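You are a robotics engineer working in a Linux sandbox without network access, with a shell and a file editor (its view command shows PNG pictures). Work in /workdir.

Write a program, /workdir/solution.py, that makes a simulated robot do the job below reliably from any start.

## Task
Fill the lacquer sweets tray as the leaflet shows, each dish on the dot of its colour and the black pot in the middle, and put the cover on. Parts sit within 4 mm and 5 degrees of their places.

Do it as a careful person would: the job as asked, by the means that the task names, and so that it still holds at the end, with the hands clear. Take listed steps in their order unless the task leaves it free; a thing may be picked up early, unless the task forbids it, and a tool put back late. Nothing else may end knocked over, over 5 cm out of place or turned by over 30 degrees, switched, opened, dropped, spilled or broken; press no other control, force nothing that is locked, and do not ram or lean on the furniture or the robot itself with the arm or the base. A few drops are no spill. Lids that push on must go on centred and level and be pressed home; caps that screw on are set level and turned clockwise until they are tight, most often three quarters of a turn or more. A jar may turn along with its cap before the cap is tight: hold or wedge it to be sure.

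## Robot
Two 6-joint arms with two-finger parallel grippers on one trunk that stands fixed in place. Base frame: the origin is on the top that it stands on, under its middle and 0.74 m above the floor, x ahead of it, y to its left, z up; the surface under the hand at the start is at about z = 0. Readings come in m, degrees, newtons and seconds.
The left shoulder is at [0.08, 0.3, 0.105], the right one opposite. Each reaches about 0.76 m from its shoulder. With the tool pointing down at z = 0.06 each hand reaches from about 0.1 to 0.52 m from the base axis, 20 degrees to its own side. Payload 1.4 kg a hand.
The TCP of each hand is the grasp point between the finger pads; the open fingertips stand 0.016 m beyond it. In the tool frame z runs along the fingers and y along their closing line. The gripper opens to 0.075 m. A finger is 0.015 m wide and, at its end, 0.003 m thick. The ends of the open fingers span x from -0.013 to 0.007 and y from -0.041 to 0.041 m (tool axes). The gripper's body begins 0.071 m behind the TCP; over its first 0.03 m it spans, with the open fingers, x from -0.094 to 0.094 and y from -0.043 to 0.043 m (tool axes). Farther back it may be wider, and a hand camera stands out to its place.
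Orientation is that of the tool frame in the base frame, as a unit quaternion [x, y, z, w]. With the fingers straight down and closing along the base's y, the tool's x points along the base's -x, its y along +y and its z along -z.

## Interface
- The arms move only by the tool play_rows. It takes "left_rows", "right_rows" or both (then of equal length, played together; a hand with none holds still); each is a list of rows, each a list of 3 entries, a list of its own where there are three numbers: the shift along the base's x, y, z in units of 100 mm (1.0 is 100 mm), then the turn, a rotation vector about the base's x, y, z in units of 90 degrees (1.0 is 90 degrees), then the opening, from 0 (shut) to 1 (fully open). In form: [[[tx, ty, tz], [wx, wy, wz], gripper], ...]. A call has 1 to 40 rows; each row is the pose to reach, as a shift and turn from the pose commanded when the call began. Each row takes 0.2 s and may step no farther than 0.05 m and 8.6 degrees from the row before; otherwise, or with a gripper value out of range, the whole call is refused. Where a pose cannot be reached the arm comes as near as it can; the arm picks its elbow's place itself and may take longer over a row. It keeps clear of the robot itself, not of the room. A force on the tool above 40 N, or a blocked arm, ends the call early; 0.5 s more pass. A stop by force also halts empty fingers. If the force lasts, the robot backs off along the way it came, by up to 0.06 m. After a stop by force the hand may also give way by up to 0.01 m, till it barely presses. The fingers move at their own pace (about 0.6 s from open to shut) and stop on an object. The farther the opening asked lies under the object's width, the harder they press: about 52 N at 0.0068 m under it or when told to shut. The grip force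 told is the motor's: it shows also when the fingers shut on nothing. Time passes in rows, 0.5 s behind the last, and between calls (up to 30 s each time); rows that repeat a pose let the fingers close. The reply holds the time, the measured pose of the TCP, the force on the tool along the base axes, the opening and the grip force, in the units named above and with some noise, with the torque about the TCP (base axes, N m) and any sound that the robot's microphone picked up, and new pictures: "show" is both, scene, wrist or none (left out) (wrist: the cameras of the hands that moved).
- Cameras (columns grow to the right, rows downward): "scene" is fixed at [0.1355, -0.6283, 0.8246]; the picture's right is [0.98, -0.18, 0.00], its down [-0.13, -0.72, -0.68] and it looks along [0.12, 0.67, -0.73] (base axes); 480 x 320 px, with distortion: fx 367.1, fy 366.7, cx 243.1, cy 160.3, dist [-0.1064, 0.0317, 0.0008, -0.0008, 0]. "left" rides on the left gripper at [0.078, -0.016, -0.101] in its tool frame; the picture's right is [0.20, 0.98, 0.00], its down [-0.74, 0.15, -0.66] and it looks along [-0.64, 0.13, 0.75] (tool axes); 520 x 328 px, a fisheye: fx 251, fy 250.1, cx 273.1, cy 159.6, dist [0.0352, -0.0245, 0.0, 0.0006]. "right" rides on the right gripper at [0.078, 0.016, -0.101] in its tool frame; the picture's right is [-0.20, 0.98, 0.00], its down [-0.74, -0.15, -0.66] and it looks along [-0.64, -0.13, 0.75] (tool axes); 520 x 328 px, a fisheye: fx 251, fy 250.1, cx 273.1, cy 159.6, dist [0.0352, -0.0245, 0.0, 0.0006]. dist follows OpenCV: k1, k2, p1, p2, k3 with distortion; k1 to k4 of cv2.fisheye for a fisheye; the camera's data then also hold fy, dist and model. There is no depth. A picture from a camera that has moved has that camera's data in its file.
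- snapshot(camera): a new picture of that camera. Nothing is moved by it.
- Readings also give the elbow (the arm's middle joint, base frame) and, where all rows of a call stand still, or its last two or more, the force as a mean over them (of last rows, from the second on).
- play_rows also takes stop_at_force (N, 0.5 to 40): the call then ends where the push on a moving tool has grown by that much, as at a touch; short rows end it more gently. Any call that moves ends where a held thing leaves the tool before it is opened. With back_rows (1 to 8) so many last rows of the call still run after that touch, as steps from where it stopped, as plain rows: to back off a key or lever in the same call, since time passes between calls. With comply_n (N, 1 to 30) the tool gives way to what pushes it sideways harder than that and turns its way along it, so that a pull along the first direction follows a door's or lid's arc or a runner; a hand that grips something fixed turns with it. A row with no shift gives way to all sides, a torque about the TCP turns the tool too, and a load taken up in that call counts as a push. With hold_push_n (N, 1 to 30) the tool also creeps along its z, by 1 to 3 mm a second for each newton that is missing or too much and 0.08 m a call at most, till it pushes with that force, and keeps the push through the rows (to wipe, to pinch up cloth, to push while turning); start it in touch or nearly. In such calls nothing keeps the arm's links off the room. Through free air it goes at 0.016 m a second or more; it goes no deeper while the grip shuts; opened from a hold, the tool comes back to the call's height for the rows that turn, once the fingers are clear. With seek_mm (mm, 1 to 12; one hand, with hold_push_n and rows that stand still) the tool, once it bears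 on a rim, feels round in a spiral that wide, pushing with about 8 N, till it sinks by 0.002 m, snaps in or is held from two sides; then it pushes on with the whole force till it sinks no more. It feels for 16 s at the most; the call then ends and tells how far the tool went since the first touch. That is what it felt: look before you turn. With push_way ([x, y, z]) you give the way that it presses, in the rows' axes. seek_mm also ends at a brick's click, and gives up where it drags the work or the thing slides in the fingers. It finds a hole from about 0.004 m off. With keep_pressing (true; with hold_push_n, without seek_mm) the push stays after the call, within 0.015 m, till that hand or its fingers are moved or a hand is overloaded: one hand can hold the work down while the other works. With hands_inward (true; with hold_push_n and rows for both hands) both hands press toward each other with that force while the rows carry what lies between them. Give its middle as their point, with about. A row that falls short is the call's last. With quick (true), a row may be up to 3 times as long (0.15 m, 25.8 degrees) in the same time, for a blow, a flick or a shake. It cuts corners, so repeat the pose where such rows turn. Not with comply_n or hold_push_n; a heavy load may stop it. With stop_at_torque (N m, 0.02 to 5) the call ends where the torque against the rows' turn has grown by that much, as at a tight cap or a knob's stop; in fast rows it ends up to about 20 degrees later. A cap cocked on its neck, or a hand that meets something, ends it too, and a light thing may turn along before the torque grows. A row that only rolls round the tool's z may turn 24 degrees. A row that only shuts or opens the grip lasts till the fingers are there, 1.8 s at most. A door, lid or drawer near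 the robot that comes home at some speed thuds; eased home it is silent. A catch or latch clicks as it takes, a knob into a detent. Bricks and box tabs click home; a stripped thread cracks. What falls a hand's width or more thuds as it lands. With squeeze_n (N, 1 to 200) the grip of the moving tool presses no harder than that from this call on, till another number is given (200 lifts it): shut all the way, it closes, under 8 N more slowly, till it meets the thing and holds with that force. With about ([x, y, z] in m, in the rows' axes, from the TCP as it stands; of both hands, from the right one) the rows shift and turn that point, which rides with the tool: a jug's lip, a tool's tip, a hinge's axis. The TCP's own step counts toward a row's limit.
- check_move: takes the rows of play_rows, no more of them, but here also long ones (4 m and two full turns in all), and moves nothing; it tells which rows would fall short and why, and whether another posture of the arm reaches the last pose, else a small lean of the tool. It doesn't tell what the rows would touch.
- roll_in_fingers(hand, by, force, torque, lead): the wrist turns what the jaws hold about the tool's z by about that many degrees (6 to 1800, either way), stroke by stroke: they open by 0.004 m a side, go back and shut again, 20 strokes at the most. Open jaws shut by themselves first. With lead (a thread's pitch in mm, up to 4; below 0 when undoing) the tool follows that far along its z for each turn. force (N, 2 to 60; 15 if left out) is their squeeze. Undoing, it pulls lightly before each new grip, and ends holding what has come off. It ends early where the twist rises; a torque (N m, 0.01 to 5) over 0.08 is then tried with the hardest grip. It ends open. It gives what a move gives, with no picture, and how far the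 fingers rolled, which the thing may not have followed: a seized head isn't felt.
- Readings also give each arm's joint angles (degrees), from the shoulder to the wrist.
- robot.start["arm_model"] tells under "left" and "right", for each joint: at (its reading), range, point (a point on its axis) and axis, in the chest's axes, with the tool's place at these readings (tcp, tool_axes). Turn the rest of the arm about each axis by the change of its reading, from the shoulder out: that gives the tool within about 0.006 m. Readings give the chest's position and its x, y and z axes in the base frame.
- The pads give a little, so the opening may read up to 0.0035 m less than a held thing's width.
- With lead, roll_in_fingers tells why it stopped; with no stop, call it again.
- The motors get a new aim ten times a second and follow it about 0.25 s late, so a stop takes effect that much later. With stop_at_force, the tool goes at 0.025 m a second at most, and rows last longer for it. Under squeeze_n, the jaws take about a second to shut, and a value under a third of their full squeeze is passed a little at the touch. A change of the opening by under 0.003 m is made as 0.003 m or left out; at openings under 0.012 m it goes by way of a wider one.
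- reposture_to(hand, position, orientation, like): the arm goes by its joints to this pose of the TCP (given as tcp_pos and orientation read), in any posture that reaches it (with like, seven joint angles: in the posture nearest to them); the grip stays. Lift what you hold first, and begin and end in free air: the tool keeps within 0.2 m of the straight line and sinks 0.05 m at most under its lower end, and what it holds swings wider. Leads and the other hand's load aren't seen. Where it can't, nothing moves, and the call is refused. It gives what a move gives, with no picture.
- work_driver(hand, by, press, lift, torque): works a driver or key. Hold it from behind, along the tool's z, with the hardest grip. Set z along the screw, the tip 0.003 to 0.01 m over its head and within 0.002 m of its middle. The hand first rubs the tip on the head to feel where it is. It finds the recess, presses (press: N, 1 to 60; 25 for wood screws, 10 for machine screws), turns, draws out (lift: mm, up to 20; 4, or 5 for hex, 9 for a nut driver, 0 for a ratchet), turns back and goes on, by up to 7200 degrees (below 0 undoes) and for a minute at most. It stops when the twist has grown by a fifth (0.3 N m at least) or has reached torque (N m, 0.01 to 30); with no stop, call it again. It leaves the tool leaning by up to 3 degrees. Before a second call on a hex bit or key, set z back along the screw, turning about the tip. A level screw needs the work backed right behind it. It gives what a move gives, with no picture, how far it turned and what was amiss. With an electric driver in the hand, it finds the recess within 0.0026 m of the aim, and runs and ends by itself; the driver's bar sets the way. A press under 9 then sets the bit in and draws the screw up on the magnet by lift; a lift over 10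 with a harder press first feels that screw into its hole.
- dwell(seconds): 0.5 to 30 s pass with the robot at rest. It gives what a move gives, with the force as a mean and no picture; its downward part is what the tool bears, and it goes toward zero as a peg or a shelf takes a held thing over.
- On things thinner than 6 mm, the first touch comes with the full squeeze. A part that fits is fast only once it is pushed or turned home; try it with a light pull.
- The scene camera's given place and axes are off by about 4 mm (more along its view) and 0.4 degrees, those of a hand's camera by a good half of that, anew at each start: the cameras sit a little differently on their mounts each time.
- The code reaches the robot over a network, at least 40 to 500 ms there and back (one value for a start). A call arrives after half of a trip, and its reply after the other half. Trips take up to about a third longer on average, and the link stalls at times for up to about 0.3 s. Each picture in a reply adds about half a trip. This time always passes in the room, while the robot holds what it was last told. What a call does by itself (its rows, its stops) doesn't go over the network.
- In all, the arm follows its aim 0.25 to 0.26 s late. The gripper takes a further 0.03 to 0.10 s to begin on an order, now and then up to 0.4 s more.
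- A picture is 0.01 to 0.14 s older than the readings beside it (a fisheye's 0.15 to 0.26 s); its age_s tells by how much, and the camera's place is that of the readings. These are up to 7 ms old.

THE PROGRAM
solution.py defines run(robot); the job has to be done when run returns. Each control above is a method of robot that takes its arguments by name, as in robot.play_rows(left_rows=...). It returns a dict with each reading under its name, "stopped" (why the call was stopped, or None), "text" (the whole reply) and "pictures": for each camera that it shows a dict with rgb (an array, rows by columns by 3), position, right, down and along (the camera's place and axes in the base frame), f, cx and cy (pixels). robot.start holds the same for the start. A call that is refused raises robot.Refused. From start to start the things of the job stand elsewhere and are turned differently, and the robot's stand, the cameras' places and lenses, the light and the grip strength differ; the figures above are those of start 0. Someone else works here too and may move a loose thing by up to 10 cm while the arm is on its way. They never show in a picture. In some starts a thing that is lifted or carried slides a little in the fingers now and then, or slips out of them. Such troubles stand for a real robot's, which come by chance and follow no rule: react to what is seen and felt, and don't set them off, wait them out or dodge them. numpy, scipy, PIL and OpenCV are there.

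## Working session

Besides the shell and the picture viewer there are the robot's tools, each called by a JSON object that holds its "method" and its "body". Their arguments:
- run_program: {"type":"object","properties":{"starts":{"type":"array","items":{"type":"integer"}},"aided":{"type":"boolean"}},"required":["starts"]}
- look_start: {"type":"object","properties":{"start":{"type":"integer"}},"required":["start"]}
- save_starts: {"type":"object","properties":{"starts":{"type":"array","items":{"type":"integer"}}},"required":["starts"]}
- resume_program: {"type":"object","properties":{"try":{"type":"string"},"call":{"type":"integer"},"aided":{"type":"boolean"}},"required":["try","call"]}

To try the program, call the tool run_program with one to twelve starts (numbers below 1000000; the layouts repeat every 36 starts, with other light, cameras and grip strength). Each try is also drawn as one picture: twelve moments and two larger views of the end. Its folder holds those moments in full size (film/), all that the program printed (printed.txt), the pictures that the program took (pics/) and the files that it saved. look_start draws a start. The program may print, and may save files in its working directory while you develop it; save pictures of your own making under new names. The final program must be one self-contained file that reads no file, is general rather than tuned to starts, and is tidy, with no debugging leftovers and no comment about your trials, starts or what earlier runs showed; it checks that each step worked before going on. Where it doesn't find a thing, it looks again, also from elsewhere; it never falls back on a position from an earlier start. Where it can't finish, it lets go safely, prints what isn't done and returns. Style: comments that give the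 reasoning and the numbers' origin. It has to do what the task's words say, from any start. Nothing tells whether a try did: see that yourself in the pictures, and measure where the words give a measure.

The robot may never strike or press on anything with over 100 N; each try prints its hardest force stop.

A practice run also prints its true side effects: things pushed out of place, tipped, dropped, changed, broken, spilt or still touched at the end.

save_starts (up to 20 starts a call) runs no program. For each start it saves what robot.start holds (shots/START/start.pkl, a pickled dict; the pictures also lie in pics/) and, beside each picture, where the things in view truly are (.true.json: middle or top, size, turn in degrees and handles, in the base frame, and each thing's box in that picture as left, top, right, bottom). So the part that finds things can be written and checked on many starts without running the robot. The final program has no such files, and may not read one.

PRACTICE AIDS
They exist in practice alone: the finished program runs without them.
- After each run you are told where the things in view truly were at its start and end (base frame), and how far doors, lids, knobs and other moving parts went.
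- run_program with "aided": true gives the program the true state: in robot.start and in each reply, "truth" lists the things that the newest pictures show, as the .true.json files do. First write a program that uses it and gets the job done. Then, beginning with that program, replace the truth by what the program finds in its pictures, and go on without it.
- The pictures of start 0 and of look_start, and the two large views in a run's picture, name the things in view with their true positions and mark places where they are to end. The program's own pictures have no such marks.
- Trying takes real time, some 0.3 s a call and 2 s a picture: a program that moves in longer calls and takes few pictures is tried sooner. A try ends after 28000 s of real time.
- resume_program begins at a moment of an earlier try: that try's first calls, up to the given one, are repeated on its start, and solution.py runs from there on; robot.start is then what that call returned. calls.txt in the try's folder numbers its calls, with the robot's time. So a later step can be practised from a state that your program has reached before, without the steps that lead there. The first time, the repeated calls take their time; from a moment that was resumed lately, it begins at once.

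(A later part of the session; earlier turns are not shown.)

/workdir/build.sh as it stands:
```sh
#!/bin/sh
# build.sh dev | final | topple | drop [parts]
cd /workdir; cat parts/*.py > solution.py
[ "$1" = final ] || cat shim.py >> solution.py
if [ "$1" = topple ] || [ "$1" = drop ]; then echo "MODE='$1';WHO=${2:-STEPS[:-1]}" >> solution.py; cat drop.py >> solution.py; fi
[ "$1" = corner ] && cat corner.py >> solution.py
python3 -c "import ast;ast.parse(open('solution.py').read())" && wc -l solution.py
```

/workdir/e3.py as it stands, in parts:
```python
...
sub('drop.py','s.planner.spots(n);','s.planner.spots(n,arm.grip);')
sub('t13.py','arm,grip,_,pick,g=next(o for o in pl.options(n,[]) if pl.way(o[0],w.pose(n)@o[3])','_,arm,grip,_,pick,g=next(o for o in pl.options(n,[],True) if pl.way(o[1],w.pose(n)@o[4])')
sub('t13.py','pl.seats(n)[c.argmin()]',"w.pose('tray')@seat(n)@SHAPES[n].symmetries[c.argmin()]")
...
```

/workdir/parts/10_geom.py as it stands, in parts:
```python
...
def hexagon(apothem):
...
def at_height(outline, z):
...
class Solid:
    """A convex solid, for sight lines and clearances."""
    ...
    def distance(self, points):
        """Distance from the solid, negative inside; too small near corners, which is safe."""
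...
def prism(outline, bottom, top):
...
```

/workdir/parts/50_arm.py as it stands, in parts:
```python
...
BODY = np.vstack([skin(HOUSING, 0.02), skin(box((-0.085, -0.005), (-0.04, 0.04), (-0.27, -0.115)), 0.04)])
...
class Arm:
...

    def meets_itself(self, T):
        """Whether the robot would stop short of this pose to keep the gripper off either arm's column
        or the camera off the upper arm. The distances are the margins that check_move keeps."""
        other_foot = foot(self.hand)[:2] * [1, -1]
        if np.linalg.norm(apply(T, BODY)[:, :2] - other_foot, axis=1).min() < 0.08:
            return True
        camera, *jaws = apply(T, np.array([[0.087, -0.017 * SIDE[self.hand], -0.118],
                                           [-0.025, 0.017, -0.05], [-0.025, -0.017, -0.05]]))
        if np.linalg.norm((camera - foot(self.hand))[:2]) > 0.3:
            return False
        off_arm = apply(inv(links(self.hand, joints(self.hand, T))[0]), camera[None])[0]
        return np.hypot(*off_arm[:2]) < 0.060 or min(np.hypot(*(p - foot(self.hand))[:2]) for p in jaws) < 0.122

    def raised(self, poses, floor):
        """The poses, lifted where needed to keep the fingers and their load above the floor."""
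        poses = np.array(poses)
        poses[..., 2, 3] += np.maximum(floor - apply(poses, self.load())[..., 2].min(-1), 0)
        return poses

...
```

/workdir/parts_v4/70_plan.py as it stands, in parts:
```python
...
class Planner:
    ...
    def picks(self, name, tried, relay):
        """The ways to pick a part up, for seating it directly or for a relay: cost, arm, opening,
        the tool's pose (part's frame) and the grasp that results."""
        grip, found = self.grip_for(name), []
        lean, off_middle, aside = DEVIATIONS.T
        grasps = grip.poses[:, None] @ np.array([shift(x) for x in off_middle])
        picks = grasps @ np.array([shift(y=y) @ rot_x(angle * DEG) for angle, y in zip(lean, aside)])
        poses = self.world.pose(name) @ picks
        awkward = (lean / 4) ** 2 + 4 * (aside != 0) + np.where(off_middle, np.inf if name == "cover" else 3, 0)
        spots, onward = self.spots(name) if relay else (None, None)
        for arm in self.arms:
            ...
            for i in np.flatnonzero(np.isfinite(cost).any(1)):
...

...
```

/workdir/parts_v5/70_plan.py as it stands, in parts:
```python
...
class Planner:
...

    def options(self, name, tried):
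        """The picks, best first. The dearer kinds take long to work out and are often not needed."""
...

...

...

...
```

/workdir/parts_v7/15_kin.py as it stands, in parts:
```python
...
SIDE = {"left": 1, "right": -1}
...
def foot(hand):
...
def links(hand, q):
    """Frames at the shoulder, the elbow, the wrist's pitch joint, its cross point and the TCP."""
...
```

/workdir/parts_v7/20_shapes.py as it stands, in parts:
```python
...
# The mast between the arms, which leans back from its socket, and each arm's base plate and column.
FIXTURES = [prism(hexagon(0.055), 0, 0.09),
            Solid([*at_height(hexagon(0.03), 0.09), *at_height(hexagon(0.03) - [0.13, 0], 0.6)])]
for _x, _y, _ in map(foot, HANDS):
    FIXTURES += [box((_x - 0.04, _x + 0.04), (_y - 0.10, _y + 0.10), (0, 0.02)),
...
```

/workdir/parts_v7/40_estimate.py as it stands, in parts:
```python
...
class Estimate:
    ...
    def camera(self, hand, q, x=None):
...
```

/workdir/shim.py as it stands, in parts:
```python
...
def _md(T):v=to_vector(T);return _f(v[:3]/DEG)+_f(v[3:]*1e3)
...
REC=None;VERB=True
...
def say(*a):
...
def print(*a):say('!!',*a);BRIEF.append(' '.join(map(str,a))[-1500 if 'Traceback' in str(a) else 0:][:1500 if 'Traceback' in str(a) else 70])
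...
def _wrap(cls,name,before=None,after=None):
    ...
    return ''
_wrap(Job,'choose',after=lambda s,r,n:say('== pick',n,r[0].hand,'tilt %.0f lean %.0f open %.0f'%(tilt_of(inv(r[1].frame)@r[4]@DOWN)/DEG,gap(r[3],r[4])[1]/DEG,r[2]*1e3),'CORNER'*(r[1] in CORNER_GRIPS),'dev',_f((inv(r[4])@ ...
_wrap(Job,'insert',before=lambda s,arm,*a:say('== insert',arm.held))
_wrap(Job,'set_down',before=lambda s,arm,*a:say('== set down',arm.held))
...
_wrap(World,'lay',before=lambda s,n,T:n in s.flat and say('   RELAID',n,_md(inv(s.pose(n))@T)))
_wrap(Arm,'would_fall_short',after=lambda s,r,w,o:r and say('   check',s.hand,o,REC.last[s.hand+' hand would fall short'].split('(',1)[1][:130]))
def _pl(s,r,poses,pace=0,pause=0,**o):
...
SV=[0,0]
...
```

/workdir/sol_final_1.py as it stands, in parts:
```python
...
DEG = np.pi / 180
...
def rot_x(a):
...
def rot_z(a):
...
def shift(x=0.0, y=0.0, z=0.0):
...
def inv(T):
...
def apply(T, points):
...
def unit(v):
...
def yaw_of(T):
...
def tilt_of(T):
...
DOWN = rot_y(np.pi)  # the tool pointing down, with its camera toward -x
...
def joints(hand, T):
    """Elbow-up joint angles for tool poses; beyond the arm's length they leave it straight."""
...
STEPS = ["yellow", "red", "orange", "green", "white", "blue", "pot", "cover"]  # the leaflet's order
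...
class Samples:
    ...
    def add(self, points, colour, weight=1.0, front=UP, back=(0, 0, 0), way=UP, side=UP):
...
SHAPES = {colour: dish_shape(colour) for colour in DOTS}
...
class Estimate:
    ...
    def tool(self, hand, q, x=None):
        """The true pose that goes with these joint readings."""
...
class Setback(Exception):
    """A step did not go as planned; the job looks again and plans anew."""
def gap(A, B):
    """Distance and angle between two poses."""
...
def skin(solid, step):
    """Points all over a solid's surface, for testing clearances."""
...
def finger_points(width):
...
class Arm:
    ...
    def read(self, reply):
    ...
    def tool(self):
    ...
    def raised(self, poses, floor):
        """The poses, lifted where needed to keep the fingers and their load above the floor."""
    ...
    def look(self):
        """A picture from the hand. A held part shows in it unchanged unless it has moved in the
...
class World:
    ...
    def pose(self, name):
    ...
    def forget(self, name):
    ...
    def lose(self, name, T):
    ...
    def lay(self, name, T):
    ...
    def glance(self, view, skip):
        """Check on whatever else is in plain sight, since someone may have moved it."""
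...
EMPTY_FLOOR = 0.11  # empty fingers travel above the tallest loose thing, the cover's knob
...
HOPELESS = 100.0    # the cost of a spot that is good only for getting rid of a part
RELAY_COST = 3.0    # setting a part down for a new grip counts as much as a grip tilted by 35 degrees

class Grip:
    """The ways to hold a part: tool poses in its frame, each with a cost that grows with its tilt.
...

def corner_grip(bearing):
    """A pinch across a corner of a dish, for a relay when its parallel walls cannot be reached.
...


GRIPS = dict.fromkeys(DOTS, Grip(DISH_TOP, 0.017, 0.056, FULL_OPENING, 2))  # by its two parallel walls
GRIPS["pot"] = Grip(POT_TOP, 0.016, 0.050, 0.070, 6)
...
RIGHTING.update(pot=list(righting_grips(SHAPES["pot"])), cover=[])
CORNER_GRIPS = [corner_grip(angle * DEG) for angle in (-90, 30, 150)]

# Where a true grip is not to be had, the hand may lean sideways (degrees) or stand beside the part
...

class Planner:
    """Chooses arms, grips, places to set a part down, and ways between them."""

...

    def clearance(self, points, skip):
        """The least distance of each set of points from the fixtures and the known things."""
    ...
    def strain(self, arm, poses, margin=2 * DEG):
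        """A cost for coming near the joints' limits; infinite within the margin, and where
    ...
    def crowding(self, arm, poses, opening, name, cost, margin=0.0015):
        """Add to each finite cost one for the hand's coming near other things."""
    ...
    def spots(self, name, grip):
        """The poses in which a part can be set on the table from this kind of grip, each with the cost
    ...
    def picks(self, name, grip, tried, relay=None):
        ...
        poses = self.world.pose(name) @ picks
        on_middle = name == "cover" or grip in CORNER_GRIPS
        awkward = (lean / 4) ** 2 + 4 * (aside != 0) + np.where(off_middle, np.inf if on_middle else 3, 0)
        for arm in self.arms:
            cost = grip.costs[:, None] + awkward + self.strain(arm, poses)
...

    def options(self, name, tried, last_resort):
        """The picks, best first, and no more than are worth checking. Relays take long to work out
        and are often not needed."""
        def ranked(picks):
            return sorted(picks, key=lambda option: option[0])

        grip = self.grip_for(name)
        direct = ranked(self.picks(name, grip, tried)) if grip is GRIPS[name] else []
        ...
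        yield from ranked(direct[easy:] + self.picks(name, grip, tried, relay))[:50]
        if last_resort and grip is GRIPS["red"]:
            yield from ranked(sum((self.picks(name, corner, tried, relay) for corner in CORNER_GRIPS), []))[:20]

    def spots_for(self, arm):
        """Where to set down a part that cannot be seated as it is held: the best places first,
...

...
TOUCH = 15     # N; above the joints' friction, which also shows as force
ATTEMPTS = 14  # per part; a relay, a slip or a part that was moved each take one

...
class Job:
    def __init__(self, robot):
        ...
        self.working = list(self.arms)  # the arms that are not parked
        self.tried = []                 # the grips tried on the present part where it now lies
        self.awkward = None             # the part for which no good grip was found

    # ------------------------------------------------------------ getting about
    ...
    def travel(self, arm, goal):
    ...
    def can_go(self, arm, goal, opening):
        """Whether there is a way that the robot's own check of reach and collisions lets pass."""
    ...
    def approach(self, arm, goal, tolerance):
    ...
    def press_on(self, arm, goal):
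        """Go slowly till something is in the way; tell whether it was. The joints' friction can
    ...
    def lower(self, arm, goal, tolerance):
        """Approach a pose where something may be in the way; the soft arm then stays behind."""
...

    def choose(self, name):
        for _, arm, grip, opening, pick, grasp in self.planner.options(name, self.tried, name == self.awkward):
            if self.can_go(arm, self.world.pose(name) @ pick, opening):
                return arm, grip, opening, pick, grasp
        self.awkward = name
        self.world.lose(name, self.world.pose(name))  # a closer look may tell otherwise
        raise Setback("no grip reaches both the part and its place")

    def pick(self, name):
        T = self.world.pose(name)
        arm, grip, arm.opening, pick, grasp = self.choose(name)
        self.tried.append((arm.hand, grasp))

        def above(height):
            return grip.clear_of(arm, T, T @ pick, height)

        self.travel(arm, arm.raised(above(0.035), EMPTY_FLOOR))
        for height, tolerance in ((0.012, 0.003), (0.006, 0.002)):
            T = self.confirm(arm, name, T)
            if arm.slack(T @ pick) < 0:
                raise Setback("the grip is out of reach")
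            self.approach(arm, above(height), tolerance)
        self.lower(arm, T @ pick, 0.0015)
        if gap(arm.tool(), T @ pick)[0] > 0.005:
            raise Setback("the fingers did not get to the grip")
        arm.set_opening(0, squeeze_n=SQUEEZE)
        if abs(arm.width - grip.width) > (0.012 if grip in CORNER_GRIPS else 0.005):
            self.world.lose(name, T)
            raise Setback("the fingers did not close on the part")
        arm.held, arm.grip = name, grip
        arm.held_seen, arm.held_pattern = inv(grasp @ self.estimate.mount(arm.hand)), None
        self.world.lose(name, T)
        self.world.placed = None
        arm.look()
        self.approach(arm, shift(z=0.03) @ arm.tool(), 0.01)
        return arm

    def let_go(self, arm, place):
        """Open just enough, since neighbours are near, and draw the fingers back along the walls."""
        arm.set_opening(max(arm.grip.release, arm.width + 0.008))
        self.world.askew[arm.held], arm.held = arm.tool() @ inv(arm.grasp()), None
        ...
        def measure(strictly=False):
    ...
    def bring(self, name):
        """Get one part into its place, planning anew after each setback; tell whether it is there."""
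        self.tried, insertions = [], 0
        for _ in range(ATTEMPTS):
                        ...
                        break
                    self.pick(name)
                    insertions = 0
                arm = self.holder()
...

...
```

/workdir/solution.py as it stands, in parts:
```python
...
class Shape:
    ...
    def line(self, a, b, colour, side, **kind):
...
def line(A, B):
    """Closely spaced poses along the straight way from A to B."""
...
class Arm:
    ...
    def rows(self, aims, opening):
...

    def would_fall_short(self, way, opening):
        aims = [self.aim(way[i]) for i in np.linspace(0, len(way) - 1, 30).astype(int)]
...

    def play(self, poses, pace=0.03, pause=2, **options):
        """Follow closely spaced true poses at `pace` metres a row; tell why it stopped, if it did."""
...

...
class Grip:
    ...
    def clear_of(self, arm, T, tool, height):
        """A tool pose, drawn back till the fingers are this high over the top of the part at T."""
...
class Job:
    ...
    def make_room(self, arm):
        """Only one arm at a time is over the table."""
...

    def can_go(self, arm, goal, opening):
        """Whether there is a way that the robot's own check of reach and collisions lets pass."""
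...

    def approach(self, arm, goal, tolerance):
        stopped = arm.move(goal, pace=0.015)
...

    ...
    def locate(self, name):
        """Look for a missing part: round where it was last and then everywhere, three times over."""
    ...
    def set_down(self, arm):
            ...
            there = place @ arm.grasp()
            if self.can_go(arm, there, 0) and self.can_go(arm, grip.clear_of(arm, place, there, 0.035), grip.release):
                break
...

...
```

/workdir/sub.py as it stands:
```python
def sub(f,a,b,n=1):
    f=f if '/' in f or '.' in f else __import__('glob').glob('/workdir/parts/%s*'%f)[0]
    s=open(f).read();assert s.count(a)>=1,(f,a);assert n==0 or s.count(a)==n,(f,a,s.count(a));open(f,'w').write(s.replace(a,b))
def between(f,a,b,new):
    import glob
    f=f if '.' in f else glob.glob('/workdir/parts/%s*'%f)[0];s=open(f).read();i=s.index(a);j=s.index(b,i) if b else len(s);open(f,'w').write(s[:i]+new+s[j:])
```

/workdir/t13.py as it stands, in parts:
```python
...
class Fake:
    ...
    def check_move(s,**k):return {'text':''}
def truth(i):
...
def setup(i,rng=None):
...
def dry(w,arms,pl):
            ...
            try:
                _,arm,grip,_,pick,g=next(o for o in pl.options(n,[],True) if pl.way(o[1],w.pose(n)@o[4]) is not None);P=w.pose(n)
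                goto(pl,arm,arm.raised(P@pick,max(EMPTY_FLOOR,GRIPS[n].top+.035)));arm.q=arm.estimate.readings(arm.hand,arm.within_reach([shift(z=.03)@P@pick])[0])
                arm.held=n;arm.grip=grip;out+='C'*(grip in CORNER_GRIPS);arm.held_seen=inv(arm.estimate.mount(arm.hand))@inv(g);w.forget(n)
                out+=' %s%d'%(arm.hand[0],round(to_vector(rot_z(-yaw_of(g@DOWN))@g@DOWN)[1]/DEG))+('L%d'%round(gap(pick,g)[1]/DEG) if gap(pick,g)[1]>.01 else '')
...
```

View /workdir/runs/030_start3024/film.png

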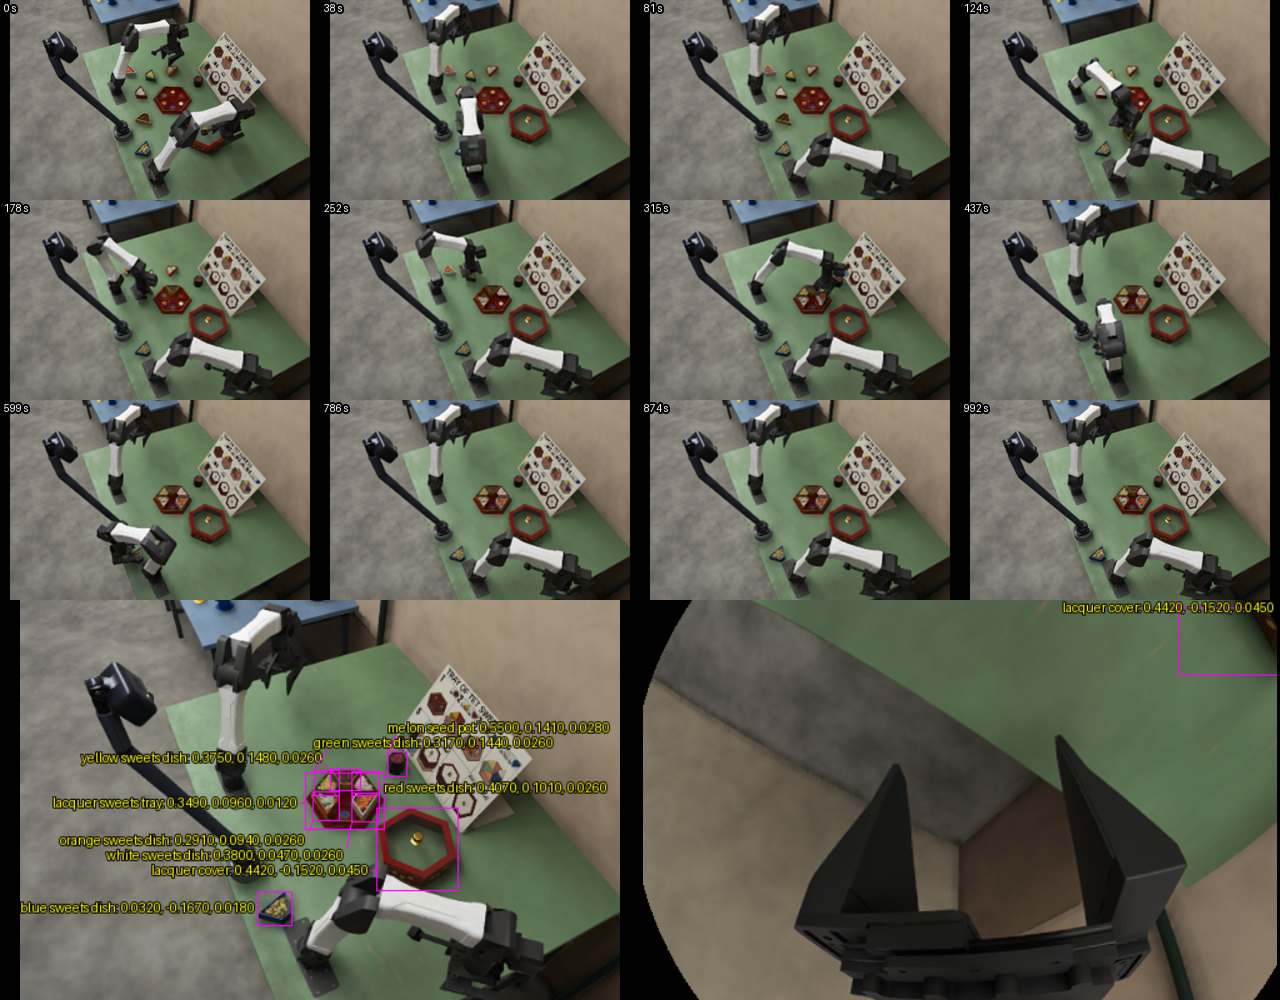

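```bash
cd /workdir; awk '{print $4}' runs/030_start3024/calls.txt | uniq -c | awk '$2=="check_move"{printf "%s ",$1}'; echo; ls -d runs/*_start0 runs/*start36 runs/*start72 2>/dev/null; for d in $(ls -d runs/*_start0); do [ -f $d/diag.txt ] && { echo $d; grep -e 'pick blue' -e '!! blue' $d/diag.txt | cut -c1-200; }; done; cat corner.py probe_base.py | head -60
```

```text
1 2 1 1 1 1 1 50 3 28 51 51 51 51 1 50 51 3 67 70 70 70 70 70 
runs/004_start0
runs/005_start0
runs/011_start0
runs/012_start0
runs/013_start0
runs/015_start0
runs/016_start0
runs/017_start0
runs/018_start0
runs/019_start0
runs/021_start0
runs/016_start0
194   327 == pick blue left tilt 0 lean 5 open 75 at [ 74.8 -158.0   0.0] q [-93.4  44.5  63.6  67.5  -2.3  62.3]
199   344 !! blue: left hand out of reach, approached as far as the arm can
200   344 == pick blue right tilt 0 lean 0 open 75 at [ 74.9 -158.2   0.0] q [ 72.0 -20.8 142.2  58.6   0.0  47.4]
205   361 !! blue: right hand out of reach, approached as far as the arm can
213   361 == pick blue left tilt 10 lean 5 open 75 at [ 75.3 -157.6   0.0] q [-90.2  39.4  71.0  60.8   6.9  64.2]
220   384 !! blue: left hand out of reach, approached as far as the arm can
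221   384 == pick blue right tilt 10 lean 0 open 75 at [ 75.3 -157.5   0.0] q [ 80.0 -27.9 144.8  57.4   8.2  54.9]
226   402 !! blue: right hand out of reach, approached as far as the arm can
230   402 == pick blue right tilt 5 lean 5 open 75 at [ 75.6 -157.3   0.0] q [ 95.5 -24.4 143.7  67.1  -3.1 -109.6]
236   417 !! blue: right hand out of reach, approached as far as the arm can
239   417 == pick blue left tilt 25 lean 0 open 75 at [ 74.9 -157.0   0.0] q [-84.3  38.6  72.5  60.3  23.6  69.4]
244   438 !! blue: left hand out of reach, approached as far as the arm can
245   438 == pick blue right tilt 10 lean 0 open 75 at [ 74.9 -157.0   0.0] q [ 66.2 -12.3 139.0  60.8  -6.6  41.3]
250   456 !! blue: right hand out of reach, approached as far as the arm can
255   456 == pick blue right tilt 10 lean 0 open 75 at [ 74.7 -156.9   0.0] q [ 88.3 -27.3 144.5  67.3  -9.0 -116.6]
259   469 !! blue: right hand out of reach, approached as far as the arm can
264   469 == pick blue left tilt 35 lean 0 open 75 at [ 74.8 -156.7   0.0] q [-80.9  36.3  78.3  54.8  33.6  71.4]
269   492 !! blue: left hand out of reach, approached as far as the arm can
270   492 == pick blue right tilt 0 lean 0 open 75 at [ 74.8 -156.7   0.0] q [ 72.2 -20.4 142.0  58.4   0.0  47.7]
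275   510 !! blue: right hand out of reach, approached as far as the arm can
281   510 == pick blue left tilt 25 lean 0 open 75 at [ 74.8 -156.6   0.0] q [-84.3  38.5  72.7  60.2  23.6  69.4]
286   530 !! blue: left hand out of reach, approached as far as the arm can
287   530 == pick blue right tilt 10 lean 0 open 75 at [ 74.8 -156.6   0.0] q [ 80.3 -27.6 144.7  57.3   8.3  55.4]
292   549 !! blue: right hand out of reach, approached as far as the arm can
295   549 == pick blue left tilt 0 lean 5 open 75 at [ 74.9 -156.4   0.0] q [-93.4  44.1  64.3  67.2  -2.3  62.2]
302   570 !! blue: left hand out of reach, approached as far as the arm can
303   570 == pick blue right tilt 10 lean 0 open 75 at [ 74.9 -156.5   0.0] q [ 66.3 -12.2 138.9  60.8  -6.6  41.3]
308   589 !! blue: right hand out of reach, approached as far as the arm can
runs/017_start0
378   335 !! blue: no grip reaches both the part and its place
577   335 !! blue: no grip reaches both the part and its place
776   335 !! blue: no grip reaches both the part and its place
975   335 !! blue: no grip reaches both the part and its place
1174   335 !! blue: no grip reaches both the part and its place
1373   335 !! blue: no grip reaches both the part and its place
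1572   335 !! blue: no grip reaches both the part and its place
1771   335 !! blue: no grip reaches both the part and its place
1970   335 !! blue: no grip reaches both the part and its place
2169   335 !! blue: no grip reaches both the part and its place
2368   335 !! blue: no grip reaches both the part and its place
2567   335 !! blue: no grip reaches both the part and its place
2766   335 !! blue: no grip reaches both the part and its place
2965   335 !! blue: no grip reaches both the part and its place
runs/019_start0
224   332 == pick blue left tilt 25 lean 0 open 75 dev [  6.0] at [ 73.6 -158.2   0.0] ptilt 0 q [-75.0  36.6  85.4  53.6  24.6 -100.3]
227   358 !! blue: left hand out of reach, approached as far as the arm can
289   371 !! blue: no grip reaches both the part and its place
312   405 == pick blue right tilt 5 lean 0 open 75 dev [  0.0] at [ 76.5 -152.0   0.0] ptilt 0 q [ 67.4 -13.8 138.7  58.7  -3.4  43.0]
333   449 !! blue: it did not go down into its place
349   471 !! blue: it did not go down into its place
364   492 !! blue: it did not go down into its place
375   518 == pick blue left tilt 0 lean 0 open 75 dev [  0.0] at [170.2 -76.5   0.0] ptilt 0 q [-79.5  30.0  87.2  62.8   0.0  80.2]
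runs/021_start0
180   333 == pick blue right tilt 10 lean 0 open 75 CORNER dev [  0.0] at [ 65.0 -156.0   0.0] ptilt 0 q [ 75.3  -3.5 130.9  62.0  -3.6  20.8]
187   350 !! blue: the fingers did not close on the part
189   352 == pick blue right tilt 20 lean 0 open 75 CORNER dev [  0.0] at [ 65.2 -156.0   0.0] ptilt 0 q [ 73.2   6.1 125.6  67.3  -6.3  17.7]
199   371 !! blue: it slipped out of the fingers
204   378 == pick blue right tilt 30 lean 0 open 75 CORNER dev [  0.0] at [ 54.3 -159.7   0.0] ptilt 0 q [ 75.7  14.3 122.3  72.3  -8.7  15.3]
222   411 == pick blue right tilt 0 lean 0 open 75  dev [  0.0] at [192.9 -132.7   0.0] ptilt 0 q [ 56.8  -1.4 127.0  54.4  -0.0 -29.3]
# ======== practice harness: corner grips first
_op=Planner.options;CD={}
def _opts(s,n,tried):
    if n in DOTS and CD.setdefault(n,0)<1:
        CD[n]+=1;r=s.spots(n);g=CORNER_GRIPS[len(CD)%3]
        for o in sorted(s.picks(n,g,tried,r),key=lambda o:o[0]):yield o[1:]
    yield from _op(s,n,tried)
Planner.options=_opts
del STEPS[4:]
import itertools

import cv2
import numpy as np
from scipy.spatial import ConvexHull
from scipy.spatial.transform import Rotation

# ---------------------------------------------------------------- geometry
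# Poses are 4 x 4 matrices; lengths are in metres and angles in radians.

DEG = np.pi / 180
UP = np.array([0.0, 0.0, 1.0])


def rot_x(a):
    c, s = np.cos(a), np.sin(a)
    return np.array([[1, 0, 0, 0], [0, c, -s, 0], [0, s, c, 0], [0, 0, 0, 1.0]])


def rot_y(a):
    c, s = np.cos(a), np.sin(a)
    return np.array([[c, 0, s, 0], [0, 1, 0, 0], [-s, 0, c, 0], [0, 0, 0, 1.0]])


def rot_z(a):
    c, s = np.cos(a), np.sin(a)
    return np.array([[c, -s, 0, 0], [s, c, 0, 0], [0, 0, 1, 0], [0, 0, 0, 1.0]])


def shift(x=0.0, y=0.0, z=0.0):
    return np.array([[1, 0, 0, x], [0, 1, 0, y], [0, 0, 1, z], [0, 0, 0, 1.0]])


def inv(T):
    out = np.eye(4)
    out[:3, :3] = T[:3, :3].T
    out[:3, 3] = -T[:3, :3].T @ T[:3, 3]
    return out


def to_pose(v):
    """Pose (or stack of poses) from [rotation vector, shift]."""
    v = np.asarray(v, float)
    T = np.zeros(v.shape[:-1] + (4, 4))
    T[..., :3, :3] = Rotation.from_rotvec(v[..., :3]).as_matrix()
    T[..., :3, 3], T[..., 3, 3] = v[..., 3:], 1
    return T


def to_vector(T):
    return np.concatenate([Rotation.from_matrix(T[..., :3, :3]).as_rotvec(), T[..., :3, 3]], -1)
```

```bash
cd /workdir && cp -r parts parts_v8
cat > e14.py <<'E'
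from sub import *
between('70','def corner_grip(bearing):','GRIPS = dict.fromkeys','')
sub('70','''CORNER_GRIPS = [corner_grip(angle * DEG) for angle in (-90, 30, 150)]
''','''# To push a part, the fingertips stand 30 mm apart and 12 mm over the table, too low to tip it.
PUSHER = Grip(0.030, 0.018, 0.0, 0.030, 2, easy_tilt=25)
''')
sub('70','''RELAY_COST = 3.0 ''','''SHOVE = 0.10        # the fingers' way in a push; they meet a wall after 1 cm and a sharp corner after 4
RELAY_COST = 3.0 ''')
sub('70','''        on_middle = name == "cover" or grip in CORNER_GRIPS
        awkward = (lean / 4) ** 2 + 4 * (aside != 0) + np.where(off_middle, np.inf if on_middle else 3, 0)
''','''        awkward = (lean / 4) ** 2 + 4 * (aside != 0) + np.where(off_middle, np.inf if name == "cover" else 3, 0)
''')
sub('70','def options(self, name, tried, last_resort):','def options(self, name, tried):')
sub('70','''        def ranked(picks):
            return sorted(picks, key=lambda option: option[0])

''','')
sub('70','''class Planner:
''','''def ranked(options):
    return sorted(options, key=lambda option: option[0])


class Planner:
''')
between('70','        if last_resort and grip is GRIPS["red"]:','    def spots_for(self, arm):','''
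    def shoves(self, name):
        """The ways to push a part toward a place where it can be gripped, best first: cost, arm, and the
        tool's first and last pose. Every 30 degrees two fingertips can steer it by a wall or a corner."""
        T, (spots, onward), found = self.world.pose(name), self.spots(name, GRIPS[name]), []
        body, goals = apply(T, skin(SHAPES[name].solids[0], 0.01)), spots[onward < HOPELESS, :3, 3]
        middle = body.mean(0) * [1, 1, 0]
        poses = np.concatenate([PUSHER.poses @ rot_x(lean * DEG) for lean in (0, -10, 10)])
        x, _, z = np.moveaxis(apply(poses, finger_points(PUSHER.opening)), -1, 0)
        tip, front = (np.where(z < level + 0.005, x, -np.inf).max(-1) for level in (0.012, body[:, 2].max()))
        # Fingers that hang over the part would bear on its rim.
        manner = np.concatenate([PUSHER.costs + extra for extra in (0, 1, 1)]) + ((front - tip) / 0.008) ** 2
        for heading in yaw_of(T) + np.arange(12) * 30 * DEG:
            frame = shift(*middle) @ rot_z(heading)
            steps = np.outer(np.linspace(0, SHOVE, 5), frame[:3, 0])
            room = self.clearance(body + steps[:, None], name)
            before, after = np.linalg.norm(goals - middle - steps[[0, 3], None], axis=-1).min(-1, initial=1)
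            if room.min() < min(room[0], 0.005) - 0.001 or after > max(before - 0.02, 0.03):
                continue
            rear = apply(inv(frame), body)[:, 0].min() - 0.01
            starts = frame @ np.array([shift(rear - lead) for lead in front]) @ poses
            ways = np.array([shift(*step) @ starts for step in steps])
            for arm in self.arms:
                cost = manner + 100 * after + self.strain(arm, ways).max(0)
                for k, way in enumerate(ways):
                    cost = self.crowding(arm, way, PUSHER.opening, name if k else None, cost)
                found += [(cost[i], arm, ways[0, i], ways[-1, i]) for i in np.flatnonzero(np.isfinite(cost))]
        return ranked(found)[:40]

''')
sub('80','''        self.awkward = None             # the part for which no good grip was found
''','''        self.misses = 0                 # how often in a row it could not be taken from there
''')
sub('80','''            self.tried = []
            raise Setback(f"the {name} has moved")''','''            self.tried, self.misses = [], 0
            raise Setback(f"the {name} has moved")''')
between('80','    def choose(self, name):','        self.tried.append(','''    def choose(self, name):
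        for _, arm, grip, opening, pick, grasp in self.planner.options(name, self.tried):
            if self.can_go(arm, self.world.pose(name) @ pick, opening):
                return arm, grip, opening, pick, grasp
        return None

    def shove(self, name):
        """Push a part out of a tight place, and find it again."""
        T, self.misses = self.world.pose(name), 0
        for _, arm, first, last in self.planner.shoves(name):
            if self.can_go(arm, first, PUSHER.opening) and self.can_go(arm, last, PUSHER.opening):
                break
        else:
            raise Setback("it can be neither gripped nor pushed")
        arm.opening = PUSHER.opening
        self.travel(arm, arm.raised(first, EMPTY_FLOOR))
        self.world.glance(arm.look(), [])
        if gap(self.world.pose(name), T)[0] > 0.008:
            raise Setback(f"the {name} has moved")
        self.lower(arm, first, 0.002)
        self.press_on(arm, last)
        pushed = (arm.tool() - first)[:3, 3] * [1, 1, 0]
        self.tried = []
        self.world.lose(name, shift(*0.8 * pushed) @ T)
        self.approach(arm, shift(*-0.01 * unit(pushed)) @ arm.tool(), 0.01)

    def fetch(self, name):
        """Pick a part up. If no grip reaches it even after a closer look, or three have failed, push it."""
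        self.misses += 1
        option = self.choose(name) if self.misses <= 3 else None
        if option is not None:
            self.pick(name, *option)
            self.misses = 0
            return
        if self.misses > 1:
            self.shove(name)
        else:
            self.world.lose(name, self.world.pose(name))
        raise Setback("no grip reached it where it stood")

    def pick(self, name, arm, grip, opening, pick, grasp):
        T, arm.opening = self.world.pose(name), opening
''')
sub('80','''> (0.012 if grip in CORNER_GRIPS else 0.005):''','''> 0.005:''')
sub('80','''        self.approach(arm, shift(z=0.03) @ arm.tool(), 0.01)
        return arm
''','''        self.approach(arm, shift(z=0.03) @ arm.tool(), 0.01)
''')
sub('80','self.tried, insertions = [], 0','self.tried, self.misses, insertions = [], 0, 0')
sub('80','                    self.pick(name)\n','                    self.fetch(name)\n')
sub('80','ATTEMPTS = 14  # per part; a relay, a slip or a part that was moved each take one','ATTEMPTS = 16  # per part; a relay, a slip, a push or a part that was moved each take one')
sub('shim.py',"after=lambda s,r,n:say('== pick'","after=lambda s,r,n:r and say('== pick'")
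sub('shim.py',"'CORNER'*(r[1] in CORNER_GRIPS),","")
sub('shim.py',"_wrap(Job,'insert',","_wrap(Job,'shove',before=lambda s,n:say('== shove',n,_md(s.world.pose(n)),REC.truth.get(n,{}).get('centre')))\n_wrap(Job,'insert',")
sub('t13.py',"pl.options(n,[],True)","pl.options(n,[])")
sub('t13.py',"out+='C'*(grip in CORNER_GRIPS);","")
E
python3 e14.py && ./build.sh dev && cat > t73.py <<'E'
exec(open('t13.py').read().split("if __name__")[0])
for xy,yaw in (((.068,-.151),24),((.032,-.167),19),((.054,-.16),24),((.068,-.151),84),((.068,-.151),-36),((.068,-.151),54),((.10,-.09),168),((.14,-.3),30),((.07,.15),100)):
    w,arms,pl=setup(0,np.random.default_rng(1))
    for n in STEPS[:5]:w.forget(n);w.seated.add(n)
    w.lay('blue',shift(*xy)@rot_z(yaw*DEG));t0=time.time();o=pl.shoves('blue');print(xy,yaw,len(o),'%.1fs'%(time.time()-t0), 'grips',['%s%.0f'%(p[1].hand[0],p[0]) for p in itertools.islice(pl.options('blue',[]),3)])
    for c,a,f,l in o[:3]+o[-1:]:print('   %.1f'%c,a.hand,(f[:3,3]*1e3).round(),((l-f)[:2,3]*1e3).round(),'tilt %.0f'%(tilt_of(f@DOWN)/DEG),(joints(a.hand,f)/DEG).round(),pl.way(a,f) is not None)
E
python3 t73.py
```

```text
2123 solution.py
(0.068, -0.151) 24 40 0.8s grips ['r18', 'r18', 'r19']
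   26.9 left [ -12.00 -136.00   27.00] [ 99.00 -10.00] tilt 36 [-117.00   45.00   78.00   60.00  -36.00   72.00] True
   27.5 left [ -11.00 -137.00   27.00] [ 99.00 -10.00] tilt 31 [-115.00   42.00   80.00   58.00  -31.00   73.00] True
   27.5 left [ -13.00 -136.00   26.00] [ 99.00 -10.00] tilt 41 [-118.00   48.00   76.00   62.00  -41.00   70.00] True
   58.8 left [ -24.00 -135.00   28.00] [ 99.00 -10.00] tilt 10 [-95.00  31.00  88.00  51.00   0.00 -89.00] True
(0.032, -0.167) 19 40 0.4s grips ['l32', 'r32', 'l32']
   81.9 left [ -34.00 -183.00   28.00] [ 95.00  33.00] tilt 14 [-110.00   63.00   33.00   82.00  -14.00   52.00] True
   85.0 left [ -35.00 -183.00   28.00] [ 95.00  33.00] tilt 11 [-109.00   57.00   43.00   74.00  -10.00   53.00] True
   88.4 left [ -36.00 -183.00   28.00] [ 95.00  33.00] tilt 10 [-107.00   53.00   51.00   68.00   -6.00   54.00] True
   161.9 right [ -88.00 -201.00   27.00] [ 95.00  33.00] tilt 31 [105.00  -8.00 147.00  54.00 -29.00  80.00] True
(0.054, -0.16) 24 29 0.3s grips ['r27', 'r27', 'r28']
   106.5 right [ -16.00 -184.00   29.00] [ 91.00  41.00] tilt 27 [131.00 -12.00 139.00  72.00  20.00 113.00] True
   108.5 right [ -16.00 -184.00   29.00] [ 91.00  41.00] tilt 22 [127.00 -15.00 139.00  70.00  17.00 107.00] True
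   110.0 right [ -21.00 -186.00   29.00] [ 91.00  41.00] tilt 18 [123.00 -16.00 140.00  68.00  13.00 102.00] True
   194.4 right [ -63.00 -205.00   27.00] [ 91.00  41.00] tilt 31 [ 98.00  -5.00 146.00  59.00 -25.00  67.00] True
(0.068, -0.151) 84 29 0.3s grips ['r4', 'r5', 'r7']
   101.8 left [  -5.00 -179.00   29.00] [ 91.00  41.00] tilt 31 [-95.00  33.00  86.00  36.00  20.00  54.00] True
   105.8 left [  -0.00 -177.00   29.00] [ 91.00  41.00] tilt 18 [-99.00  39.00  74.00  50.00   7.00  55.00] True
   106.0 left [  -5.00 -179.00   29.00] [ 91.00  41.00] tilt 27 [-96.00  35.00  82.00  41.00  16.00  54.00] True
   192.6 right [ -49.00 -199.00   27.00] [ 91.00  41.00] tilt 31 [ 94.00  -4.00 145.00  61.00 -24.00  62.00] True
(0.068, -0.151) -36 40 0.8s grips ['r19', 'r19', 'r20']
   42.8 left [  15.00 -140.00   26.00] [ 99.00 -10.00] tilt 41 [-114.00   45.00   81.00   57.00  -41.00   74.00] True
   43.2 left [  16.00 -140.00   27.00] [ 99.00 -10.00] tilt 36 [-113.00   42.00   83.00   55.00  -36.00   76.00] True
   43.7 right [  15.00 -140.00   26.00] [ 99.00 -10.00] tilt 41 [131.00  24.00 121.00  73.00  17.00 -33.00] True
   72.4 left [   4.00 -139.00   28.00] [ 99.00 -10.00] tilt 10 [-91.00  32.00  87.00  51.00   1.00 -85.00] True
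(0.068, -0.151) 54 40 0.8s grips ['l6', 'l6', 'l7']
   39.0 left [  -6.00 -139.00   27.00] [ 99.00 -10.00] tilt 36 [-116.00   45.00   78.00   59.00  -36.00   73.00] True
   39.8 left [  -5.00 -140.00   27.00] [ 99.00 -10.00] tilt 31 [-114.00   42.00   80.00   57.00  -31.00   74.00] True
   40.0 left [  -7.00 -139.00   26.00] [ 99.00 -10.00] tilt 41 [-117.00   47.00   77.00   61.00  -41.00   71.00] True
   70.9 right [ -13.00 -139.00   29.00] [ 99.00 -10.00] tilt 11 [102.00 -10.00 137.00  65.00   2.00 109.00] True
(0.1, -0.09) 168 40 0.9s grips ['r1', 'r1', 'r1']
   5.0 right [  24.00 -121.00   29.00] [ 95.00  31.00] tilt 15 [102.00 -17.00 140.00  56.00  15.00  83.00] True
   5.4 right [  18.00 -123.00   29.00] [ 95.00  31.00] tilt 5 [ 94.00 -16.00 140.00  55.00   5.00  76.00] True
   5.4 right [  25.00 -120.00   29.00] [ 95.00  31.00] tilt 20 [106.00 -17.00 140.00  56.00  20.00  88.00] True
   16.2 left [  31.00 -119.00   28.00] [ 95.00  31.00] tilt 10 [-103.00   45.00   66.00   74.00   -9.00   59.00] True
(0.14, -0.3) 30 0 0.3s grips []
(0.07, 0.15) 100 40 0.4s grips ['l5', 'l6', 'l6']
   102.1 right [ -5.00 174.00  29.00] [ 94.00 -34.00] tilt 31 [ 94.00  32.00  87.00  38.00 -22.00 -58.00] True
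   104.2 right [   1.00  172.00   29.00] [ 94.00 -34.00] tilt 18 [ 99.00  38.00  76.00  50.00  -8.00 -59.00] True
   104.3 left [ -8.00 175.00  29.00] [ 94.00 -34.00] tilt 11 [-107.00  -16.00  141.00   65.00   -5.00  -88.00] True
   141.1 right [-14.00 177.00  28.00] [ 94.00 -34.00] tilt 10 [ 91.00  43.00  70.00  63.00  -9.00 111.00] True
```

```bash
cd /workdir && grep -h 'check ' runs/0[12]*/diag.txt | sed -E 's/.*: ([a-z][^;:)]*)[;)].*/\1/' | sort | uniq -c | sort -rn | head -8; cat > e15.py <<'E'
from sub import *
between('50','    def meets_itself(self, T):','    def raised(self','''    def meets_itself(self, T):
        """Whether at this pose the arm would come against the mast, the gripper against either arm's
        column or the camera against the upper arm. The distances are the margins that check_move keeps."""
        other_foot = foot(self.hand)[:2] * [1, -1]
        if np.linalg.norm(apply(T, BODY)[:, :2] - other_foot, axis=1).min() < 0.08:
            return True
        camera, *jaws = apply(T, np.array([[0.087, -0.017 * SIDE[self.hand], -0.118],
                                           [-0.025, 0.017, -0.05], [-0.025, -0.017, -0.05]]))
        if np.linalg.norm((camera - foot(self.hand))[:2]) > 0.3 and T[0, 3] > 0.2:
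            return False
        frames = np.array(links(self.hand, joints(self.hand, T)))
        if MAST.distance(np.linspace(frames[:3, :3, 3], frames[1:4, :3, 3], 8)).min() < 0.05:
            return True
        off_arm = apply(inv(frames[0]), camera[None])[0]
        return np.hypot(*off_arm[:2]) < 0.060 or min(np.hypot(*(p - foot(self.hand))[:2]) for p in jaws) < 0.122

''')
sub('20','''FIXTURES = [prism(hexagon(0.055), 0, 0.09),
            Solid([*at_height(hexagon(0.03), 0.09), *at_height(hexagon(0.03) - [0.13, 0], 0.6)])]
''','''MAST = Solid([*at_height(hexagon(0.03), 0.09), *at_height(hexagon(0.03) - [0.13, 0], 0.6)])
FIXTURES = [MAST, prism(hexagon(0.055), 0, 0.09)]
''')
E
python3 e15.py && ./build.sh dev && python3 t73.py
```

```text
   3190 the arm would meet the robot's body
      2 the arm would meet the other arm
      1 171   351    check right 0.075 7 m and 0.0 degrees; no clear posture reaches the last pose from here; it does with the tool turned by [-10.0, 11.0, 3.0] degrees about the base axes)
      1 170   351    check right 0.075 2 m and 0.0 degrees; no clear posture reaches the last pose from here; it does with the tool turned by [-10.0, 10.0, 3.0] degrees about the base axes)
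      1  46    50    check left 0.075 7 m and 0.0 degrees; no clear posture reaches the last pose from here; it does with the tool turned by [1.0, 20.0, -22.0] degrees about the base axes)
      1  45    50    check left 0.066 1 m and 0.0 degrees; no clear posture reaches the last pose from here; it does with the tool turned by [1.0, 20.0, -22.0] degrees about the base axes)
      1  44    50    check left 0.075 2 m and 0.0 degrees; no clear posture reaches the last pose from here; it does with the tool turned by [1.0, 24.0, -18.0] degrees about the base axes)
      1  43    50    check left 0.075 6 m and 0.0 degrees; no clear posture reaches the last pose from here; it does with the tool turned by [1.0, 22.0, -20.0] degrees about the base axes)
2126 solution.py
(0.068, -0.151) 24 40 0.7s grips ['r18', 'r18', 'r19']
   30.7 right [  -9.00 -137.00   28.00] [ 99.00 -10.00] tilt 22 [129.00  11.00 124.00  67.00   7.00 -42.00] True
   32.5 right [  -7.00 -137.00   28.00] [ 99.00 -10.00] tilt 18 [127.00   7.00 126.00  65.00   4.00 -46.00] True
   34.4 right [  -6.00 -137.00   28.00] [ 99.00 -10.00] tilt 14 [124.00   3.00 128.00  63.00   1.00 -49.00] True
   102.0 right [  -2.00 -175.00   29.00] [ 91.00  41.00] tilt 27 [126.00 -13.00 139.00  70.00  22.00 107.00] True
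(0.032, -0.167) 19 24 0.3s grips ['r32', 'r32', 'r32']
   88.5 right [ -44.00 -186.00   29.00] [ 95.00  33.00] tilt 18 [129.00 -12.00 137.00  69.00  10.00 113.00] True
   92.4 right [ -45.00 -186.00   29.00] [ 95.00  33.00] tilt 14 [125.00 -14.00 139.00  67.00   7.00 107.00] True
   92.5 right [ -37.00 -184.00   29.00] [ 95.00  33.00] tilt 14 [131.00 -14.00 139.00  61.00 -13.00 -70.00] True
   161.9 right [ -88.00 -201.00   27.00] [ 95.00  33.00] tilt 31 [105.00  -8.00 147.00  54.00 -29.00  80.00] True
(0.054, -0.16) 24 14 0.3s grips ['r27', 'r27', 'r28']
   106.5 right [ -16.00 -184.00   29.00] [ 91.00  41.00] tilt 27 [131.00 -12.00 139.00  72.00  20.00 113.00] True
   108.5 right [ -16.00 -184.00   29.00] [ 91.00  41.00] tilt 22 [127.00 -15.00 139.00  70.00  17.00 107.00] True
   110.0 right [ -21.00 -186.00   29.00] [ 91.00  41.00] tilt 18 [123.00 -16.00 140.00  68.00  13.00 102.00] True
   194.4 right [ -63.00 -205.00   27.00] [ 91.00  41.00] tilt 31 [ 98.00  -5.00 146.00  59.00 -25.00  67.00] True
(0.068, -0.151) 84 15 0.3s grips ['r4', 'r5', 'r7']
   108.0 right [ -13.00 -183.00   28.00] [ 91.00  41.00] tilt 11 [101.00 -15.00 142.00  64.00  -3.00  76.00] True
   108.6 right [  -8.00 -181.00   29.00] [ 91.00  41.00] tilt 11 [109.00 -17.00 141.00  65.00   6.00  86.00] True
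   109.1 right [  -7.00 -180.00   29.00] [ 91.00  41.00] tilt 14 [113.00 -17.00 141.00  66.00  10.00  91.00] True
   192.6 right [ -49.00 -199.00   27.00] [ 91.00  41.00] tilt 31 [ 94.00  -4.00 145.00  61.00 -24.00  62.00] True
(0.068, -0.151) -36 40 0.7s grips ['r19', 'r19', 'r20']
   47.6 right [  20.00 -140.00   28.00] [ 99.00 -10.00] tilt 22 [124.00   7.00 128.00  66.00   8.00 -47.00] True
   50.4 right [  21.00 -140.00   28.00] [ 99.00 -10.00] tilt 18 [121.00   3.00 130.00  64.00   6.00 -50.00] True
   52.1 right [  22.00 -140.00   28.00] [ 99.00 -10.00] tilt 14 [119.00  -1.00 132.00  63.00   2.00 -54.00] True
   99.9 right [  18.00 -140.00   29.00] [ 99.00 -10.00] tilt 10 [109.00 -21.00 143.00  54.00  -9.00 -64.00] True
(0.068, -0.151) 54 40 0.6s grips ['l6', 'l6', 'l7']
   42.7 right [  -2.00 -140.00   28.00] [ 99.00 -10.00] tilt 22 [128.00   9.00 125.00  67.00   7.00 -43.00] True
   45.0 right [  -1.00 -140.00   28.00] [ 99.00 -10.00] tilt 18 [126.00   5.00 127.00  65.00   4.00 -46.00] True
   46.3 right [   0.00 -140.00   28.00] [ 99.00 -10.00] tilt 14 [123.00   2.00 129.00  63.00   1.00 -50.00] True
   108.8 right [ -14.00 -139.00   28.00] [ 99.00 -10.00] tilt 0 [101.00 -22.00 145.00  57.00   0.00 107.00] True
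(0.1, -0.09) 168 40 0.9s grips ['r1', 'r1', 'r1']
   5.0 right [  24.00 -121.00   29.00] [ 95.00  31.00] tilt 15 [102.00 -17.00 140.00  56.00  15.00  83.00] True
   5.4 right [  18.00 -123.00   29.00] [ 95.00  31.00] tilt 5 [ 94.00 -16.00 140.00  55.00   5.00  76.00] True
   5.4 right [  25.00 -120.00   29.00] [ 95.00  31.00] tilt 20 [106.00 -17.00 140.00  56.00  20.00  88.00] True
   21.4 right [  30.00 -119.00   28.00] [ 95.00  31.00] tilt 15 [126.00 -11.00 141.00  54.00  14.00 -72.00] True
(0.14, -0.3) 30 0 0.3s grips []
(0.07, 0.15) 100 33 0.3s grips ['l5', 'l6', 'l6']
   104.3 left [ -8.00 175.00  29.00] [ 94.00 -34.00] tilt 11 [-107.00  -16.00  141.00   65.00   -5.00  -88.00] True
   104.8 left [ -6.00 174.00  29.00] [ 94.00 -34.00] tilt 18 [-116.00  -15.00  140.00   68.00  -14.00  -99.00] True
   105.1 left [ -7.00 175.00  29.00] [ 94.00 -34.00] tilt 14 [-112.00  -16.00  140.00   66.00  -10.00  -93.00] True
   155.9 right [-29.00 183.00  28.00] [ 94.00 -34.00] tilt 25 [ 88.00  41.00  79.00  52.00 -24.00 110.00] True
```

```bash
cd /workdir && cat > e16.py <<'E'
from sub import *
between('80','    def can_go(self, arm, goal, opening):','    def approach(self','''    def can_go(self, arm, goal, opening, beyond=None):
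        """Whether there is a way to the goal, and straight on to a pose beyond, that the robot's
        own check of reach and collisions lets pass."""
        way = self.planner.way(arm, goal)
        if way is None:
            return False
        self.make_room(arm)
        return not arm.would_fall_short(way, [] if beyond is None else line(goal, beyond), opening)

''')
between('50','    def would_fall_short(self','    def play(self','''    def would_fall_short(self, way, onward, opening):
        """A check takes 40 rows at most, so the poses are thinned out."""
        poses = [way[i] for i in np.linspace(0, len(way) - 1, 30).astype(int)] + onward[::-2][:10][::-1]
        reply = self.robot.check_move(**self.rows(map(self.aim, poses), opening))
        return any("fall short" in key for key in reply)

''')
sub('80','if self.can_go(arm, first, PUSHER.opening) and self.can_go(arm, last, PUSHER.opening):','if self.can_go(arm, first, PUSHER.opening, last):')
sub('80','if self.can_go(arm, there, 0) and self.can_go(arm, grip.clear_of(arm, place, there, 0.035), grip.release):','if self.can_go(arm, there, grip.release, grip.clear_of(arm, place, there, 0.035)):')
sub('shim.py',"after=lambda s,r,w,o:r and say('   check'","after=lambda s,r,w,b,o:r and say('   check'")
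sub('build.sh','[ "$1" = corner ] && cat corner.py >> solution.py','[ "$1" = push ] && { echo "WHO=$2" >> solution.py; cat push.py >> solution.py; }')
E
python3 e16.py; cat > push.py <<'E'
# ======== practice harness: pushes each part once before gripping it
_fe=Job.fetch;PUSHED=set()
def _fetch(s,n):
    if n not in PUSHED:
        PUSHED.add(n);s.world.lose(n,s.world.pose(n));s.locate(n);s.misses=3;t=REC.truth[n];a=t['centre'],t['yaw']
        try:_fe(s,n)
        finally:
            s.locate(n);t=REC.truth[n];print('## pushed',n,a[0][:2],a[1],'->',t['centre'][:2],t['yaw'],'tilt',t['tilt'])
    _fe(s,n)
Job.fetch=_fetch
_br=Job.bring
def _bring(s,n):
    if n not in WHO:return True
    SV[1]=0
    try:ok=_br(s,n)
    except (Missing,Abort) as e:ok=False
    print('##',n,'ok' if ok else 'FAILED');return True
Job.bring=_bring
E
./build.sh push "['blue','pot','cover']"
```

```text
2148 solution.py
```

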